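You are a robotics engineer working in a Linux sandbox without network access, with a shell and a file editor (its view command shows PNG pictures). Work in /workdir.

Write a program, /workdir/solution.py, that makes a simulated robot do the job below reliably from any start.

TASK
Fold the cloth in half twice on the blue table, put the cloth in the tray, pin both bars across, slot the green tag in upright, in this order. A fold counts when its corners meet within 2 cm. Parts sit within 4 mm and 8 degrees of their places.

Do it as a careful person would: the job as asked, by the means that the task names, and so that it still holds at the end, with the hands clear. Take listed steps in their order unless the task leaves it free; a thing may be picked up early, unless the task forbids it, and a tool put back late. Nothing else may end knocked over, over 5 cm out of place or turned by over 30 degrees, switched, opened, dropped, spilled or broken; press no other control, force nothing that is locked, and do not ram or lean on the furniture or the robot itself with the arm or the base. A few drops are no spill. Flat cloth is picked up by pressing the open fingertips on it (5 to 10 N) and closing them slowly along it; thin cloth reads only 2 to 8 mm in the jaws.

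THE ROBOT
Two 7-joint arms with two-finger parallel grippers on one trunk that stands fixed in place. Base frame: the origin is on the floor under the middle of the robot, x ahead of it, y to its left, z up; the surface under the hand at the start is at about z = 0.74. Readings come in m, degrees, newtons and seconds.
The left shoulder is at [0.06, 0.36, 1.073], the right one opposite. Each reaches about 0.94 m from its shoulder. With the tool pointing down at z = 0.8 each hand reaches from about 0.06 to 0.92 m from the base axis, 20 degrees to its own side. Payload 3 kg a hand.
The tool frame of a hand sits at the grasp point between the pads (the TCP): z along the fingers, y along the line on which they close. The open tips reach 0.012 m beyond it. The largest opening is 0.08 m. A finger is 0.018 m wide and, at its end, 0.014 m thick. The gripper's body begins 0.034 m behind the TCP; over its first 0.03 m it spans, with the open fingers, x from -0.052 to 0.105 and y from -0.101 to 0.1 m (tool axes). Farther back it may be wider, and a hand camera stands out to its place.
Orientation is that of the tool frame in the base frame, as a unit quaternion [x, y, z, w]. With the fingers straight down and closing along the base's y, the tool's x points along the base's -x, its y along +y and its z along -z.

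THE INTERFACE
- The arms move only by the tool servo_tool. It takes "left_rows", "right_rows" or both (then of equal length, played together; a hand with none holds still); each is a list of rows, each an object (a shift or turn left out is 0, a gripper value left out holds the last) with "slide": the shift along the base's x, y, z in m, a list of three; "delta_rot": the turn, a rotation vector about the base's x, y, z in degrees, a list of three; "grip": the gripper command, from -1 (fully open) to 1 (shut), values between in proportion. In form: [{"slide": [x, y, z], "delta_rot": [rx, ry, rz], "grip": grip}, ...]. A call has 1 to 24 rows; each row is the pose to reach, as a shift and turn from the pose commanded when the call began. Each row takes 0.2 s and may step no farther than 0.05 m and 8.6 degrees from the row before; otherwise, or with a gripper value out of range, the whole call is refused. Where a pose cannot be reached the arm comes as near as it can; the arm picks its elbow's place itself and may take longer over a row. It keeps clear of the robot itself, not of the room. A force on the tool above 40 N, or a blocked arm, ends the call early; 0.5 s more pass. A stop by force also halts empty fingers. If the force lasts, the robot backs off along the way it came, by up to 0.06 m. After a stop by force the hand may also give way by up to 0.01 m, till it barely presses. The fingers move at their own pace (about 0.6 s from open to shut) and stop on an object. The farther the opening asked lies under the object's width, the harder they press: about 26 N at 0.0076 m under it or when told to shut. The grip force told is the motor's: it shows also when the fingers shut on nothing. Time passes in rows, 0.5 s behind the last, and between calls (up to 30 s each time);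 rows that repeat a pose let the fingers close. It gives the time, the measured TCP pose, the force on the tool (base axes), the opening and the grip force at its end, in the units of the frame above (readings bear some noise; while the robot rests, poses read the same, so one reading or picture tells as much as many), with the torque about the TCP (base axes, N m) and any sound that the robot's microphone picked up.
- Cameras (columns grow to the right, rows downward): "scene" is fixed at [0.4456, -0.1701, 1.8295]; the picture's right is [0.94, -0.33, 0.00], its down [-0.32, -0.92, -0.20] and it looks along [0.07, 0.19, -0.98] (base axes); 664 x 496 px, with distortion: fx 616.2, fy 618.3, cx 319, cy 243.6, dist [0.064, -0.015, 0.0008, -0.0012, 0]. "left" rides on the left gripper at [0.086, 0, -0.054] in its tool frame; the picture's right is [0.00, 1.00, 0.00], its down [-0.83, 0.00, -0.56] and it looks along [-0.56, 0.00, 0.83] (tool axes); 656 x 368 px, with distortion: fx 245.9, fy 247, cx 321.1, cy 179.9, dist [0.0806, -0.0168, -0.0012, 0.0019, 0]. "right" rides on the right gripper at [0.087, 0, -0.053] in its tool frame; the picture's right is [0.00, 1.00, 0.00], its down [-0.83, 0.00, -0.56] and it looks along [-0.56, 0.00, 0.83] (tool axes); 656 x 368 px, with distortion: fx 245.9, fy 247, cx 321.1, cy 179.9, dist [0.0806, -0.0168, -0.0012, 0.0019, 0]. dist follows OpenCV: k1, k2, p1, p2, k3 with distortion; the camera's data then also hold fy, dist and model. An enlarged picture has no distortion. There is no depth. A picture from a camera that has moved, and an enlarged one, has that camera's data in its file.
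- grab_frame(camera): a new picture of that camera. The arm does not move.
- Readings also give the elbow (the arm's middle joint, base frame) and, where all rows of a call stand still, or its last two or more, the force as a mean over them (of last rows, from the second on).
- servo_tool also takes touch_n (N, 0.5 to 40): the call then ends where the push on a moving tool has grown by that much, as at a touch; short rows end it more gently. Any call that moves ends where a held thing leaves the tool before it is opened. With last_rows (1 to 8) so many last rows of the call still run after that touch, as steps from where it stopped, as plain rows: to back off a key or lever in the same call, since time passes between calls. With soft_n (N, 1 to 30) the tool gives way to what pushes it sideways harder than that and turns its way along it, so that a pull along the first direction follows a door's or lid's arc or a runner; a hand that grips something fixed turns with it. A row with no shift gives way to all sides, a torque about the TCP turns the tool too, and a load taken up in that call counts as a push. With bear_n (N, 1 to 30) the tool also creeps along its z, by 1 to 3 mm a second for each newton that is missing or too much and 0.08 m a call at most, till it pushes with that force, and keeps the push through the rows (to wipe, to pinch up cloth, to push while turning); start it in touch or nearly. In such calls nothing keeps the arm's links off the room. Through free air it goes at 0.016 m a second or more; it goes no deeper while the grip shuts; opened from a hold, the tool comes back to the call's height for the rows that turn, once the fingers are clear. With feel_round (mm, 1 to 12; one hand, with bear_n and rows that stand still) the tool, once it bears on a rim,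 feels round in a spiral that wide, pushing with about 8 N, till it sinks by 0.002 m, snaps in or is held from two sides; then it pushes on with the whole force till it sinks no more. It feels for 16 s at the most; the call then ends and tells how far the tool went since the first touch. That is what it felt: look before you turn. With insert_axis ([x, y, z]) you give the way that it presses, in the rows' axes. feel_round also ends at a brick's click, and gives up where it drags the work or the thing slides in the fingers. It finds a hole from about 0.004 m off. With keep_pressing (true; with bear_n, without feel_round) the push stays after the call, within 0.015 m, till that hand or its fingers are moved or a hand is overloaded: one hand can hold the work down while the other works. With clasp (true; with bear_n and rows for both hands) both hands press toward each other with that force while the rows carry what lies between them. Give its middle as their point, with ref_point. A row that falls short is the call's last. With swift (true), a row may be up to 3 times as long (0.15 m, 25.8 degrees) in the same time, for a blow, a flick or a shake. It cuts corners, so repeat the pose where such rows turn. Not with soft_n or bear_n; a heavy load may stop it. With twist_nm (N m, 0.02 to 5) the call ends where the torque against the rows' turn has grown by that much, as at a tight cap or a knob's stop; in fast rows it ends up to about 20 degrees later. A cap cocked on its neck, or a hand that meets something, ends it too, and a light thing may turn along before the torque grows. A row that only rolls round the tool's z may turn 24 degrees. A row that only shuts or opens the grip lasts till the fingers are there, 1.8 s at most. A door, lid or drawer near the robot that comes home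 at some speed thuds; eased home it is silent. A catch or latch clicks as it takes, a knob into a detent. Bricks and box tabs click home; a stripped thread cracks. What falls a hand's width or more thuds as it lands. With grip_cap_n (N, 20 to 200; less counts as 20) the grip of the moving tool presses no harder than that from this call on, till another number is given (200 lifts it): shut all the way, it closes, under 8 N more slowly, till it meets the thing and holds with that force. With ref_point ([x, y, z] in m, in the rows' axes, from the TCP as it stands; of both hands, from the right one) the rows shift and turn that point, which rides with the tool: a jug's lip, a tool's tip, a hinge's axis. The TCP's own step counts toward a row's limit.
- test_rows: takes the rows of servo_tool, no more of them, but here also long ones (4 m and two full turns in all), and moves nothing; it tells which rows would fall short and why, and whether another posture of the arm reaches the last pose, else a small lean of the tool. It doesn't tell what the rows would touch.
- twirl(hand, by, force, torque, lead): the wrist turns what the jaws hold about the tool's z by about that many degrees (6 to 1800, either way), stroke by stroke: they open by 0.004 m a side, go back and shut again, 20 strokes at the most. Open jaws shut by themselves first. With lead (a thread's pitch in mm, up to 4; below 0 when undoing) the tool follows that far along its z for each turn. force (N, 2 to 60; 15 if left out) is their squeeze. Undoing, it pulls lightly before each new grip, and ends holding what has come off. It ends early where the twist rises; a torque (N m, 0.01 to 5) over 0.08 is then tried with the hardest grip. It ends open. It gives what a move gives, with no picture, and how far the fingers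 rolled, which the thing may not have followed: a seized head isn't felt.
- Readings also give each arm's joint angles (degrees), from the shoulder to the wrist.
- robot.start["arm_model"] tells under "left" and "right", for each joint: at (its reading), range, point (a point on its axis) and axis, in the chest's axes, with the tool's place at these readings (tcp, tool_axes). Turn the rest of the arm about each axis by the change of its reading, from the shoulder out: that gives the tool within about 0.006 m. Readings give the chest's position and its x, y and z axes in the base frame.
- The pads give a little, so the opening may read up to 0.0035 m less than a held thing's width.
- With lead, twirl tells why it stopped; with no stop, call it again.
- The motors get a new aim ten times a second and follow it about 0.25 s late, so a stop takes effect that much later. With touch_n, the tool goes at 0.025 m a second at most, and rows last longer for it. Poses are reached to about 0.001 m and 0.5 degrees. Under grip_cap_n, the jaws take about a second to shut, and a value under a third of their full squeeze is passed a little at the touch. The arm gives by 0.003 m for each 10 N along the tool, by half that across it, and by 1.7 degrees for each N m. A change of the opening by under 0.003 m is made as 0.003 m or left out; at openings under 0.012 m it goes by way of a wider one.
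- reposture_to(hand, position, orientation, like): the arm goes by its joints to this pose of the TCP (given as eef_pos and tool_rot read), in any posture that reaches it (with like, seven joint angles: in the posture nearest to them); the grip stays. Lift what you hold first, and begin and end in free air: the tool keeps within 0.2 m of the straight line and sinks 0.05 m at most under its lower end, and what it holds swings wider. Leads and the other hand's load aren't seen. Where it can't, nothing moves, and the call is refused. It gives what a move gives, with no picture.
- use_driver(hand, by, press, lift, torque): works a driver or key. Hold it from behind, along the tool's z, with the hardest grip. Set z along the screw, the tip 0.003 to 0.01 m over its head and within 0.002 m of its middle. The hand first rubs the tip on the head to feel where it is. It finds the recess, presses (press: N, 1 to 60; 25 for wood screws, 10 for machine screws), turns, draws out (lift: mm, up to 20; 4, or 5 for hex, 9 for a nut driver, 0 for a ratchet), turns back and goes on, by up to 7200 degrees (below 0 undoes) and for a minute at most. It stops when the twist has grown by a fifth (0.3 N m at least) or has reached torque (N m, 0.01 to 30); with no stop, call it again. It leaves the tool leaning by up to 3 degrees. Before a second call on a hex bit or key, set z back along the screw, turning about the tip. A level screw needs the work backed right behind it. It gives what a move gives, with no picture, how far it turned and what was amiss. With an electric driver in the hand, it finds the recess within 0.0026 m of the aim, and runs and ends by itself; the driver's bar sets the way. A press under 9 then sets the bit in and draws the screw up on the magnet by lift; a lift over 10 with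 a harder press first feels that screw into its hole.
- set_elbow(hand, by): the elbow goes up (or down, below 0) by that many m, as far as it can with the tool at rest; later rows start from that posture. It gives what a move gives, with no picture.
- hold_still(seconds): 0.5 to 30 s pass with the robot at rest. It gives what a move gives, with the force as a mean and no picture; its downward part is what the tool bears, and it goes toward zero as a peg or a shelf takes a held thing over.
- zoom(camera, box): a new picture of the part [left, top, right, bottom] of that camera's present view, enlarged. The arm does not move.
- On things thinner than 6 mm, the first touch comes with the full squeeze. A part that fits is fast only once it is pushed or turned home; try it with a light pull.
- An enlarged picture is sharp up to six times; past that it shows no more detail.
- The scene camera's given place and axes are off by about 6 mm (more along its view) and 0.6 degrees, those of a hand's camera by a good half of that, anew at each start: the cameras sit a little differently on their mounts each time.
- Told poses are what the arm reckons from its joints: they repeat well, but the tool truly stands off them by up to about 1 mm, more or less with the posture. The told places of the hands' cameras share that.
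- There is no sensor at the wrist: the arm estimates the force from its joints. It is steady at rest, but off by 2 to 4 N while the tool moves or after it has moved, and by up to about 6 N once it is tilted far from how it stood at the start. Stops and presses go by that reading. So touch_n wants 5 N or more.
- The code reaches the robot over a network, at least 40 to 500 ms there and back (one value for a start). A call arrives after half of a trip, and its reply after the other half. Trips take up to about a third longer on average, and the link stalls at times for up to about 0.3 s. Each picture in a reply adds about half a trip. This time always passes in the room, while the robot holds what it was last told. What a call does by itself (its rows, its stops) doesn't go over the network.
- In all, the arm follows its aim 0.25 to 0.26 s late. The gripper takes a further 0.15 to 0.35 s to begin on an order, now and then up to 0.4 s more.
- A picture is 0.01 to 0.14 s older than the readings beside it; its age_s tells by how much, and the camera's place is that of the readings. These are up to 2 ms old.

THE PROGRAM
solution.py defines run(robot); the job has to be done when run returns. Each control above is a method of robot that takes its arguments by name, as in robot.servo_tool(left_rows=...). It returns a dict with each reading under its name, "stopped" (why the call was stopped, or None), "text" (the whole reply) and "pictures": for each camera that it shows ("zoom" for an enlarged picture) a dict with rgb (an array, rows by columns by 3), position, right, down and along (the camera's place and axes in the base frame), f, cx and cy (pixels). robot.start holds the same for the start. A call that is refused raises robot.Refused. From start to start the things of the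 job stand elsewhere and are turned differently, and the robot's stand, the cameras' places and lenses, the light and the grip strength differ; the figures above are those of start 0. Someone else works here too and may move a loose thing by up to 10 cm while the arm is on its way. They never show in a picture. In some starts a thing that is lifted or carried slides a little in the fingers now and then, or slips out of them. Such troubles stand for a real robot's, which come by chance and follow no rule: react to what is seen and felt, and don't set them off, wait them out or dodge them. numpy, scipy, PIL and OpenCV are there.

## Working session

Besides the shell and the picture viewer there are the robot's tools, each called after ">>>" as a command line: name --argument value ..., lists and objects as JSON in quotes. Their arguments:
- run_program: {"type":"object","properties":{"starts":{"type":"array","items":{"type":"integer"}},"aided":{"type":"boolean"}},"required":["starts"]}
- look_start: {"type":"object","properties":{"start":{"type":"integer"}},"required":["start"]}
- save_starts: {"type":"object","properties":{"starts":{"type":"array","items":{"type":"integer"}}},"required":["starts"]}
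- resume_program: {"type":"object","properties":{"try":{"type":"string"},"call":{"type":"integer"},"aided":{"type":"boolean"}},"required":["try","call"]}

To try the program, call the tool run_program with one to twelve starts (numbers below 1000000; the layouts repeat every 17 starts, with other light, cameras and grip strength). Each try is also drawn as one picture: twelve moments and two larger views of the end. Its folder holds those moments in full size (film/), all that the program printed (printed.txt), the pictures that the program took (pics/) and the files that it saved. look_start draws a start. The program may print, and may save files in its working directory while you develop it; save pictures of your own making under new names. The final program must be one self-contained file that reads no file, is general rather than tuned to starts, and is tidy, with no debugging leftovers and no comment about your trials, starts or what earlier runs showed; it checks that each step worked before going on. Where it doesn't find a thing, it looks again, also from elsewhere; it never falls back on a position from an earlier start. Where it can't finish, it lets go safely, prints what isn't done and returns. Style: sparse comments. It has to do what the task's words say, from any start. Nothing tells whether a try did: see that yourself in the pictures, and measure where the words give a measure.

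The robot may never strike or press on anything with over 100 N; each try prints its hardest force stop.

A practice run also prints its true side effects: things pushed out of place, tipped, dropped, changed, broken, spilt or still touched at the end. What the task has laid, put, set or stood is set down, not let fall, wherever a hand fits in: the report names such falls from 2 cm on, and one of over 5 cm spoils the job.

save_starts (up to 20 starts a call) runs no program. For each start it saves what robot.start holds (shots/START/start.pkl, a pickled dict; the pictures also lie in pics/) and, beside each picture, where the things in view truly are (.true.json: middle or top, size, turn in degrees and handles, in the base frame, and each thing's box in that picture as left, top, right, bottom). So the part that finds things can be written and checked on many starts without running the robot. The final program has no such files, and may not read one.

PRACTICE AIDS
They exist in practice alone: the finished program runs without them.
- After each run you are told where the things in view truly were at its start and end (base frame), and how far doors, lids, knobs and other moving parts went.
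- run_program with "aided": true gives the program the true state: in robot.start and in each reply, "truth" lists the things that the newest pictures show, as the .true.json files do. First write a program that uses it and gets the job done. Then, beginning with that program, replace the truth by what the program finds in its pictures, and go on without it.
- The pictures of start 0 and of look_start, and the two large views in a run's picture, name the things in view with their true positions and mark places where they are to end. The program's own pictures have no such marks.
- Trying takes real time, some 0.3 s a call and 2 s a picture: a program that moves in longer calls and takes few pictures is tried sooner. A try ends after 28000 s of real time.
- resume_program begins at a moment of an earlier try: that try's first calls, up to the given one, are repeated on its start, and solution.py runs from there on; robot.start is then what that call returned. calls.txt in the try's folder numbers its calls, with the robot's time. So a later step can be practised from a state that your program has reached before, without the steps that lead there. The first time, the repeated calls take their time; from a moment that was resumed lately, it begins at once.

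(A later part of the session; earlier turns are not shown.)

>>> run_program --starts '[181,182,183,184,185,186]'

```text
start 181: the program ran to its end; ended at 561 s after 278 calls; force stops 0; side effects: none; picture: runs/133_start181/film.png
truly, at the start (base frame, m): cloth middle [0.546, -0.108, 0.741], its own corners [[0.408, 0.076, 0.741], [0.415, -0.284, 0.742], [0.675, -0.287, 0.741], [0.668, 0.072, 0.741]], 100% lying open; blue table top [0.699, 0.365, 0.74], turned -90.0 degrees; tray top [0.595, 0.265, 0.744], turned -90.0 degrees; keeper bar middle [0.747, -0.086, 0.748], turned -95.0 degrees; keeper bar middle [0.883, -0.171, 0.748], turned 90.0 degrees; green tag middle [0.755, 0.08, 0.78], turned -90.0 degrees; tray middle [0.589, 0.265, 0.767], turned -90.0 degrees; binding roll middle [0.51, 0.465, 0.756], turned 90.0 degrees; swatch pad middle [0.65, 0.465, 0.752], turned -180.0 degrees; label roll middle [0.948, -0.23, 0.76], turned 90.0 degrees; label roll middle [0.94, -0.155, 0.76], turned 90.0 degrees; label roll middle [0.948, -0.08, 0.76], turned 90.0 degrees; red tag middle [0.815, 0.08, 0.78], turned -90.0 degrees; brown mailer right inner wall middle [0.57, 0.564, 0.741], turned to 0.0 degrees (shut 90.0, open 0.0)
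truly, at the end (base frame, m): cloth middle [0.599, 0.254, 0.749], its own corners [[0.512, 0.323, 0.748], [0.517, 0.32, 0.746], [0.519, 0.321, 0.745], [0.522, 0.313, 0.75]], 27% lying open; blue table top [0.699, 0.365, 0.74], turned -90.0 degrees; tray top [0.595, 0.266, 0.744], turned -90.0 degrees; keeper bar middle [0.545, 0.265, 0.783], turned -90.0 degrees; keeper bar middle [0.645, 0.267, 0.783], turned 90.0 degrees; green tag middle [0.459, 0.266, 0.779], turned -90.0 degrees; binding roll middle [0.51, 0.465, 0.756], turned 90.0 degrees; brown mailer right front ear middle [0.478, 0.632, 0.741], turned to -0.0 degrees (shut 90.0, open 0.0); blue t-shirt middle [0.514, -0.694, 0.786], its own corners (two of the hem, then the upper outer ends) [[0.612, -0.736, 0.742], [0.58, -0.718, 0.741], [0.611, -0.654, 0.77], [0.61, -0.668, 0.744]], the middle of its top edge [0.455, -0.673, 0.819], 13% lying open; brown mailer right inner wall middle [0.57, 0.564, 0.741], turned to 0.0 degrees (shut 90.0, open 0.0); brown mailer right wall top middle [0.57, 0.595, 0.741], turned to 0.0 degrees (shut 90.0, open 0.0); brown mailer right outer wall middle [0.57, 0.628, 0.741], turned to 0.0 degrees (shut 90.0, open 0.0); swatch pad middle [0.65, 0.465, 0.752], turned -180.0 degrees; brown mailer right back ear middle [0.662, 0.632, 0.741], turned to 0.0 degrees (shut 90.0, open 0.0); tray middle [0.589, 0.266, 0.767], turned -90.0 degrees; brown mailer middle [0.57, 0.76, 0.741], turned -90.0 degrees
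truly, parts that move: brown mailer right inner wall turns from 90 (shut) to 0 (open) degrees: 0 at the start, 0 to 0 on the way, 0 at the end; brown mailer right front ear turns from 90 (shut) to 0 (open) degrees: -0 at the start, -0 to -0 on the way, -0 at the end; brown mailer right wall top turns from 90 (shut) to 0 (open) degrees: 0 at the start, 0 to 0 on the way, 0 at the end; brown mailer right outer wall turns from 90 (shut) to 0 (open) degrees: 0 at the start, 0 to 0 on the way, 0 at the end; brown mailer right back ear turns from 90 (shut) to 0 (open) degrees: 0 at the start, 0 to 0 on the way, 0 at the end; brown mailer front wall turns from 90 (shut) to 0 (open) degrees: 0 at the start, 0 to 0 on the way, 0 at the end
Done.

start 182: the program ran to its end; ended at 498 s after 276 calls; force stops 0; side effects: none; picture: runs/133_start182/film.png
truly, at the start (base frame, m): cloth middle [0.523, -0.094, 0.741], its own corners [[0.38, 0.086, 0.741], [0.397, -0.273, 0.742], [0.657, -0.269, 0.741], [0.64, 0.089, 0.741]], 100% lying open; blue table top [0.649, 0.365, 0.74], turned -90.0 degrees; tray top [0.545, 0.265, 0.744], turned -90.0 degrees; keeper bar middle [0.699, -0.15, 0.748], turned -96.0 degrees; keeper bar middle [0.804, -0.018, 0.748], turned -91.0 degrees; green tag middle [0.705, 0.08, 0.78], turned -90.0 degrees; tray middle [0.539, 0.265, 0.767], turned -90.0 degrees; swatch pad middle [0.6, 0.465, 0.752], turned -180.0 degrees; leaflet middle [0.843, 0.375, 0.873], turned -90.0 degrees; binding roll middle [0.46, 0.465, 0.756], turned 90.0 degrees; red tag middle [0.765, 0.08, 0.78], turned -90.0 degrees; label roll middle [0.89, -0.155, 0.76], turned 90.0 degrees; label roll middle [0.898, -0.23, 0.76], turned 90.0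 degrees; label roll middle [0.898, -0.08, 0.76], turned 90.0 degrees; brown mailer right inner wall middle [0.52, 0.564, 0.741], turned to 0.0 degrees (shut 90.0, open 0.0); label roll middle [0.89, -0.005, 0.76], turned 90.0 degrees
truly, at the end (base frame, m): cloth middle [0.554, 0.256, 0.749], its own corners [[0.464, 0.322, 0.748], [0.471, 0.321, 0.746], [0.475, 0.323, 0.745], [0.47, 0.31, 0.75]], 28% lying open; blue table top [0.649, 0.365, 0.74], turned -90.0 degrees; tray top [0.546, 0.264, 0.744], turned -90.0 degrees; keeper bar middle [0.496, 0.264, 0.783], turned -90.0 degrees; keeper bar middle [0.597, 0.264, 0.783], turned -90.0 degrees; green tag middle [0.411, 0.264, 0.779], turned -90.0 degrees; binding roll middle [0.46, 0.465, 0.756], turned 90.0 degrees; brown mailer right inner wall middle [0.52, 0.564, 0.741], turned to 0.0 degrees (shut 90.0, open 0.0); blue t-shirt middle [0.464, -0.694, 0.786], its own corners (two of the hem, then the upper outer ends) [[0.562, -0.736, 0.742], [0.53, -0.718, 0.741], [0.561, -0.654, 0.77], [0.56, -0.668, 0.744]], the middle of its top edge [0.405, -0.673, 0.819], 13% lying open; brown mailer right front ear middle [0.428, 0.632, 0.741], turned to -0.0 degrees (shut 90.0, open 0.0); brown mailer right wall top middle [0.52, 0.595, 0.741], turned to 0.0 degrees (shut 90.0, open 0.0); brown mailer right outer wall middle [0.52, 0.628, 0.741], turned to 0.0 degrees (shut 90.0, open 0.0); swatch pad middle [0.6, 0.465, 0.752], turned -180.0 degrees; brown mailer right back ear middle [0.612, 0.632, 0.741], turned to 0.0 degrees (shut 90.0, open 0.0); tray middle [0.54, 0.264, 0.767], turned -90.0 degrees; brown mailer middle [0.52, 0.76, 0.741], turned -90.0 degrees
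truly, parts that move: brown mailer right inner wall turns from 90 (shut) to 0 (open) degrees: 0 at the start, 0 to 0 on the way, 0 at the end; brown mailer right front ear turns from 90 (shut) to 0 (open) degrees: -0 at the start, -0 to -0 on the way, -0 at the end; brown mailer right wall top turns from 90 (shut) to 0 (open) degrees: 0 at the start, 0 to 0 on the way, 0 at the end; brown mailer right outer wall turns from 90 (shut) to 0 (open) degrees: 0 at the start, 0 to 0 on the way, 0 at the end; brown mailer right back ear turns from 90 (shut) to 0 (open) degrees: 0 at the start, 0 to 0 on the way, 0 at the end; brown mailer right lid wing turns from 90 (shut) to 0 (open) degrees: 0 at the start, 0 to 0 on the way, 0 at the end; brown mailer back wall turns from 90 (shut) to 0 (open) degrees: -0 at the start, -0 to -0 on the way, -0 at the end
Done.

start 183: the program ran to its end; ended at 532 s after 282 calls; force stops 0; side effects: none; picture: runs/133_start183/film.png
truly, at the start (base frame, m): cloth middle [0.51, -0.157, 0.741], its own corners [[0.377, 0.031, 0.741], [0.375, -0.329, 0.742], [0.635, -0.339, 0.741], [0.637, 0.02, 0.741]], 100% lying open; blue table top [0.649, 0.315, 0.74], turned -90.0 degrees; tray top [0.545, 0.215, 0.744], turned -90.0 degrees; keeper bar middle [0.697, -0.198, 0.748], turned -94.0 degrees; keeper bar middle [0.748, -0.159, 0.748], turned -92.0 degrees; green tag middle [0.705, 0.03, 0.78], turned -90.0 degrees; tray middle [0.539, 0.215, 0.767], turned -90.0 degrees; binding roll middle [0.46, 0.415, 0.756], turned 90.0 degrees; swatch pad middle [0.6, 0.415, 0.752], turned -180.0 degrees; red tag middle [0.765, 0.03, 0.78], turned -90.0 degrees; label roll middle [0.89, -0.205, 0.76], turned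 90.0 degrees; label roll middle [0.898, -0.28, 0.76], turned 90.0 degrees; leaflet middle [0.843, 0.325, 0.873], turned -90.0 degrees; label roll middle [0.898, -0.13, 0.76], turned 90.0 degrees; label roll middle [0.89, -0.055, 0.76], turned 90.0 degrees; brown mailer right inner wall middle [0.52, 0.514, 0.741], turned to 0.0 degrees (shut 90.0, open 0.0)
truly, at the end (base frame, m): cloth middle [0.547, 0.206, 0.748], its own corners [[0.462, 0.282, 0.748], [0.464, 0.271, 0.747], [0.468, 0.27, 0.745], [0.475, 0.273, 0.75]], 27% lying open; blue table top [0.649, 0.315, 0.74], turned -90.0 degrees; tray top [0.545, 0.213, 0.744], turned -90.0 degrees; keeper bar middle [0.495, 0.214, 0.783], turned -91.0 degrees; keeper bar middle [0.595, 0.211, 0.783], turned -90.0 degrees; green tag middle [0.41, 0.214, 0.779], turned -90.0 degrees; binding roll middle [0.46, 0.415, 0.756], turned 90.0 degrees; brown mailer right front ear middle [0.428, 0.582, 0.741], turned to -0.0 degrees (shut 90.0, open 0.0); brown mailer right inner wall middle [0.52, 0.514, 0.741], turned to 0.0 degrees (shut 90.0, open 0.0); brown mailer right wall top middle [0.52, 0.545, 0.741], turned to 0.0 degrees (shut 90.0, open 0.0); brown mailer right outer wall middle [0.52, 0.578, 0.741], turned to 0.0 degrees (shut 90.0, open 0.0); swatch pad middle [0.6, 0.415, 0.752], turned -180.0 degrees; blue t-shirt middle [0.464, -0.744, 0.786], its own corners (two of the hem, then the upper outer ends) [[0.562, -0.786, 0.742], [0.53, -0.768, 0.741], [0.561, -0.704, 0.77], [0.56, -0.718, 0.744]], the middle of its top edge [0.405, -0.723, 0.819], 13% lying open; brown mailer front wall middle [0.427, 0.71, 0.741], turned to 0.0 degrees (shut 90.0, open 0.0); brown mailer right back ear middle [0.612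, 0.582, 0.741], turned to 0.0 degrees (shut 90.0, open 0.0); brown mailer middle [0.52, 0.71, 0.741], turned -90.0 degrees
truly, parts that move: brown mailer right inner wall turns from 90 (shut) to 0 (open) degrees: 0 at the start, 0 to 0 on the way, 0 at the end; brown mailer right front ear turns from 90 (shut) to 0 (open) degrees: -0 at the start, -0 to -0 on the way, -0 at the end; brown mailer right wall top turns from 90 (shut) to 0 (open) degrees: 0 at the start, 0 to 0 on the way, 0 at the end; brown mailer right outer wall turns from 90 (shut) to 0 (open) degrees: 0 at the start, 0 to 0 on the way, 0 at the end; brown mailer front wall turns from 90 (shut) to 0 (open) degrees: 0 at the start, 0 to 0 on the way, 0 at the end; brown mailer right back ear turns from 90 (shut) to 0 (open) degrees: 0 at the start, 0 to 0 on the way, 0 at the end
Done.

start 184: the program ran to its end; ended at 433 s after 246 calls; force stops 0; side effects: none; picture: runs/133_start184/film.png
truly, at the start (base frame, m): cloth middle [0.53, -0.129, 0.741], its own corners [[0.395, 0.058, 0.741], [0.396, -0.302, 0.742], [0.656, -0.311, 0.741], [0.655, 0.049, 0.741]], 100% lying open; blue table top [0.649, 0.315, 0.74], turned -90.0 degrees; tray top [0.545, 0.215, 0.744], turned -90.0 degrees; keeper bar middle [0.713, -0.155, 0.748], turned 91.0 degrees; keeper bar middle [0.816, -0.103, 0.748], turned -80.0 degrees; green tag middle [0.705, 0.03, 0.78], turned -90.0 degrees; tray middle [0.539, 0.215, 0.767], turned -90.0 degrees; leaflet middle [0.843, 0.325, 0.873], turned -90.0 degrees; swatch pad middle [0.6, 0.415, 0.752], turned -180.0 degrees; label roll middle [0.89, -0.205, 0.76], turned 90.0 degrees; label roll middle [0.898, -0.28, 0.76], turned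 90.0 degrees; red tag middle [0.765, 0.03, 0.78], turned -90.0 degrees; label roll middle [0.898, -0.13, 0.76], turned 90.0 degrees; label roll middle [0.89, -0.055, 0.76], turned 90.0 degrees
truly, at the end (base frame, m): cloth middle [0.556, 0.206, 0.752], its own corners [[0.471, 0.267, 0.748], [0.475, 0.269, 0.747], [0.477, 0.271, 0.745], [0.475, 0.257, 0.75]], 26% lying open; blue table top [0.649, 0.315, 0.74], turned -90.0 degrees; tray top [0.545, 0.215, 0.744], turned -90.0 degrees; keeper bar middle [0.496, 0.215, 0.783], turned 90.0 degrees; keeper bar middle [0.595, 0.214, 0.783], turned -90.0 degrees; green tag middle [0.41, 0.215, 0.779], turned -90.0 degrees; binding roll middle [0.46, 0.415, 0.756], turned 90.0 degrees; brown mailer right front ear middle [0.428, 0.582, 0.741], turned to -0.0 degrees (shut 90.0, open 0.0); brown mailer right inner wall middle [0.52, 0.514, 0.741], turned to 0.0 degrees (shut 90.0, open 0.0); brown mailer right wall top middle [0.52, 0.545, 0.741], turned to 0.0 degrees (shut 90.0, open 0.0); brown mailer right outer wall middle [0.52, 0.578, 0.741], turned to 0.0 degrees (shut 90.0, open 0.0); swatch pad middle [0.6, 0.415, 0.752], turned -180.0 degrees; blue t-shirt middle [0.464, -0.744, 0.786], its own corners (two of the hem, then the upper outer ends) [[0.562, -0.786, 0.742], [0.53, -0.768, 0.741], [0.561, -0.704, 0.77], [0.56, -0.718, 0.744]], the middle of its top edge [0.405, -0.723, 0.819], 13% lying open; brown mailer front wall middle [0.427, 0.71, 0.741], turned to 0.0 degrees (shut 90.0, open 0.0); brown mailer right back ear middle [0.612, 0.582, 0.741], turned to 0.0 degrees (shut 90.0, open 0.0); brown mailer middle [0.52, 0.71, 0.741], turned -90.0 degrees
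truly, parts that move: brown mailer right inner wall turns from 90 (shut) to 0 (open) degrees: 0 at the start, 0 to 0 on the way, 0 at the end; brown mailer right wall top turns from 90 (shut) to 0 (open) degrees: 0 at the start, 0 to 0 on the way, 0 at the end; brown mailer right outer wall turns from 90 (shut) to 0 (open) degrees: 0 at the start, 0 to 0 on the way, 0 at the end; brown mailer right back ear turns from 90 (shut) to 0 (open) degrees: 0 at the start, 0 to 0 on the way, 0 at the end; brown mailer back wall turns from 90 (shut) to 0 (open) degrees: -0 at the start, -0 to -0 on the way, -0 at the end; brown mailer right lid wing turns from 90 (shut) to 0 (open) degrees: 0 at the start, 0 to 0 on the way, 0 at the end; brown mailer right front ear turns from 90 (shut) to 0 (open) degrees: -0 at the start, -0 to -0 on the way, -0 at the end; brown mailer front wall turns from 90 (shut) to 0 (open) degrees: 0 at the start, 0 to 0 on the way, 0 at the end
Done.

start 185: the program ran to its end; ended at 512 s after 235 calls; force stops 0; side effects: none; picture: runs/133_start185/film.png
truly, at the start (base frame, m): cloth middle [0.515, -0.112, 0.741], its own corners [[0.381, 0.075, 0.741], [0.38, -0.285, 0.742], [0.64, -0.294, 0.741], [0.641, 0.065, 0.741]], 100% lying open; blue table top [0.649, 0.315, 0.74], turned -90.0 degrees; tray top [0.545, 0.215, 0.744], turned -90.0 degrees; keeper bar middle [0.759, -0.182, 0.748], turned -85.0 degrees; keeper bar middle [0.824, -0.205, 0.748], turned 93.0 degrees; green tag middle [0.705, 0.03, 0.78], turned -90.0 degrees; tray middle [0.539, 0.215, 0.767], turned -90.0 degrees; binding roll middle [0.46, 0.415, 0.756], turned 90.0 degrees; swatch pad middle [0.6, 0.415, 0.752], turned -180.0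 degrees; red tag middle [0.765, 0.03, 0.78], turned -90.0 degrees; leaflet middle [0.843, 0.325, 0.873], turned -90.0 degrees
truly, at the end (base frame, m): cloth middle [0.554, 0.205, 0.748], its own corners [[0.467, 0.272, 0.748], [0.47, 0.269, 0.746], [0.473, 0.27, 0.745], [0.474, 0.262, 0.75]], 27% lying open; blue table top [0.649, 0.315, 0.74], turned -90.0 degrees; tray top [0.545, 0.215, 0.744], turned -90.0 degrees; keeper bar middle [0.494, 0.216, 0.783], turned -90.0 degrees; keeper bar middle [0.595, 0.216, 0.783], turned 90.0 degrees; green tag middle [0.41, 0.215, 0.779], turned -90.0 degrees; binding roll middle [0.46, 0.415, 0.756], turned 90.0 degrees; brown mailer right front ear middle [0.428, 0.582, 0.741], turned to -0.0 degrees (shut 90.0, open 0.0); brown mailer right inner wall middle [0.52, 0.514, 0.741], turned to 0.0 degrees (shut 90.0, open 0.0); brown mailer right wall top middle [0.52, 0.545, 0.741], turned to 0.0 degrees (shut 90.0, open 0.0); brown mailer right outer wall middle [0.52, 0.578, 0.741], turned to 0.0 degrees (shut 90.0, open 0.0); swatch pad middle [0.6, 0.415, 0.752], turned -180.0 degrees; blue t-shirt middle [0.464, -0.744, 0.786], its own corners (two of the hem, then the upper outer ends) [[0.562, -0.786, 0.742], [0.53, -0.768, 0.741], [0.561, -0.704, 0.77], [0.56, -0.718, 0.744]], the middle of its top edge [0.405, -0.723, 0.819], 13% lying open; brown mailer right back ear middle [0.612, 0.582, 0.741], turned to 0.0 degrees (shut 90.0, open 0.0); brown mailer middle [0.52, 0.71, 0.741], turned -90.0 degrees; brown mailer back wall middle [0.613, 0.71, 0.741], turned to -0.0 degrees (shut 90.0, open 0.0)
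truly, parts that move: brown mailer right front ear turns from 90 (shut) to 0 (open) degrees: -0 at the start, -0 to -0 on the way, -0 at the end; brown mailer right inner wall turns from 90 (shut) to 0 (open) degrees: 0 at the start, 0 to 0 on the way, 0 at the end; brown mailer right wall top turns from 90 (shut) to 0 (open) degrees: 0 at the start, 0 to 0 on the way, 0 at the end; brown mailer right outer wall turns from 90 (shut) to 0 (open) degrees: 0 at the start, 0 to 0 on the way, 0 at the end; brown mailer front wall turns from 90 (shut) to 0 (open) degrees: 0 at the start, 0 to 0 on the way, 0 at the end; brown mailer right back ear turns from 90 (shut) to 0 (open) degrees: 0 at the start, 0 to 0 on the way, 0 at the end; brown mailer back wall turns from 90 (shut) to 0 (open) degrees: -0 at the start, -0 to -0 on the way, -0 at the end; brown mailer right lid wing turns from 90 (shut) to 0 (open) degrees: 0 at the start, 0 to 0 on the way, 0 at the end
Done.

start 186: the program ran to its end; ended at 530 s after 248 calls; force stops 0; side effects: none; picture: runs/133_start186/film.png
truly, at the start (base frame, m): cloth middle [0.53, -0.029, 0.741], its own corners [[0.395, 0.158, 0.741], [0.396, -0.202, 0.742], [0.656, -0.211, 0.741], [0.655, 0.149, 0.741]], 100% lying open; blue table top [0.649, 0.415, 0.74], turned -90.0 degrees; tray top [0.545, 0.315, 0.744], turned -90.0 degrees; keeper bar middle [0.819, -0.137, 0.748], turned 84.0 degrees; keeper bar middle [0.696, -0.076, 0.748], turned 87.0 degrees; green tag middle [0.705, 0.13, 0.78], turned -90.0 degrees; blue t-shirt middle [0.464, -0.644, 0.786], its own corners (two of the hem, then the upper outer ends) [[0.562, -0.686, 0.742], [0.53, -0.668, 0.741], [0.561, -0.604, 0.77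], [0.56, -0.618, 0.744]], the middle of its top edge [0.405, -0.623, 0.819], 13% lying open; tray middle [0.539, 0.315, 0.767], turned -90.0 degrees; red tag middle [0.765, 0.13, 0.78], turned -90.0 degrees; swatch pad middle [0.6, 0.515, 0.752], turned -180.0 degrees; binding roll middle [0.46, 0.515, 0.756], turned 90.0 degrees; leaflet middle [0.843, 0.425, 0.873], turned -90.0 degrees; brown mailer right inner wall middle [0.52, 0.614, 0.741], turned to 0.0 degrees (shut 90.0, open 0.0)
truly, at the end (base frame, m): cloth middle [0.548, 0.302, 0.75], its own corners [[0.467, 0.375, 0.747], [0.467, 0.366, 0.746], [0.466, 0.36, 0.745], [0.478, 0.367, 0.75]], 27% lying open; blue table top [0.649, 0.415, 0.74], turned -90.0 degrees; tray top [0.545, 0.314, 0.744], turned -90.0 degrees; keeper bar middle [0.595, 0.315, 0.783], turned 90.0 degrees; keeper bar middle [0.494, 0.314, 0.783], turned 90.0 degrees; green tag middle [0.409, 0.315, 0.779], turned -90.0 degrees; binding roll middle [0.46, 0.515, 0.756], turned 90.0 degrees; blue t-shirt middle [0.464, -0.644, 0.786], its own corners (two of the hem, then the upper outer ends) [[0.562, -0.686, 0.742], [0.53, -0.668, 0.741], [0.561, -0.604, 0.77], [0.56, -0.618, 0.744]], the middle of its top edge [0.405, -0.623, 0.819], 13% lying open; brown mailer right inner wall middle [0.52, 0.614, 0.741], turned to 0.0 degrees (shut 90.0, open 0.0); swatch pad middle [0.6, 0.515, 0.752], turned -180.0 degrees; brown mailer right wall top middle [0.52, 0.645, 0.741], turned to 0.0 degrees (shut 90.0, open 0.0); brown mailer right front ear middle [0.428, 0.682, 0.741], turned to -0.0 degrees (shut 90.0, open 0.0); brown mailer right outer wall middle [0.52, 0.678, 0.741], turned to 0.0 degrees (shut 90.0, open 0.0); tray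 middle [0.539, 0.314, 0.767], turned -90.0 degrees; brown mailer right back ear middle [0.611, 0.682, 0.741], turned to 0.0 degrees (shut 90.0, open 0.0); brown mailer middle [0.52, 0.81, 0.741], turned -90.0 degrees
truly, parts that move: brown mailer right inner wall turns from 90 (shut) to 0 (open) degrees: 0 at the start, 0 to 0 on the way, 0 at the end; brown mailer right wall top turns from 90 (shut) to 0 (open) degrees: 0 at the start, 0 to 0 on the way, 0 at the end; brown mailer right outer wall turns from 90 (shut) to 0 (open) degrees: 0 at the start, 0 to 0 on the way, 0 at the end; brown mailer right back ear turns from 90 (shut) to 0 (open) degrees: 0 at the start, 0 to 0 on the way, 0 at the end; brown mailer right front ear turns from 90 (shut) to 0 (open) degrees: -0 at the start, -0 to -0 on the way, -0 at the end
Done.
```

```bash
cd /workdir && cmp solution.py final19.py && cmp solution.py runs/133_start186/solution.py && echo "solution unchanged"; grep -n "dbg\|truth\|open(" solution.py | head; for s in 181 182 183 184 185 186; do echo "$s: $(cat runs/133_start$s/printed.txt | tr '\n' ' ')"; done
```

```text
solution unchanged
181: Done. 
182: Done. 
183: Done. 
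184: Done. 
185: Done. 
186: Done. 
```

View /workdir/runs/133_start184/film.png

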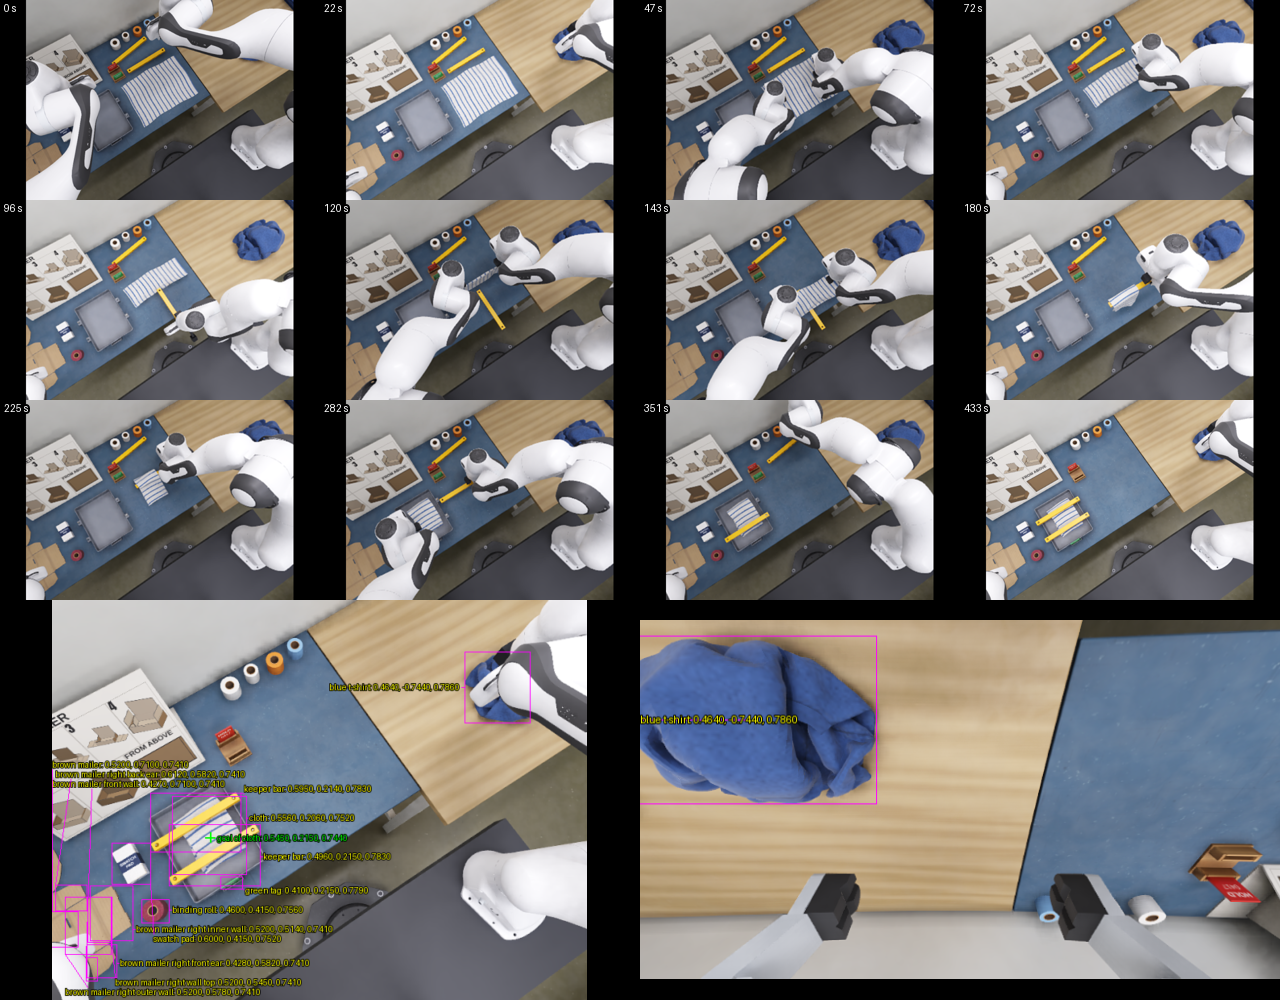

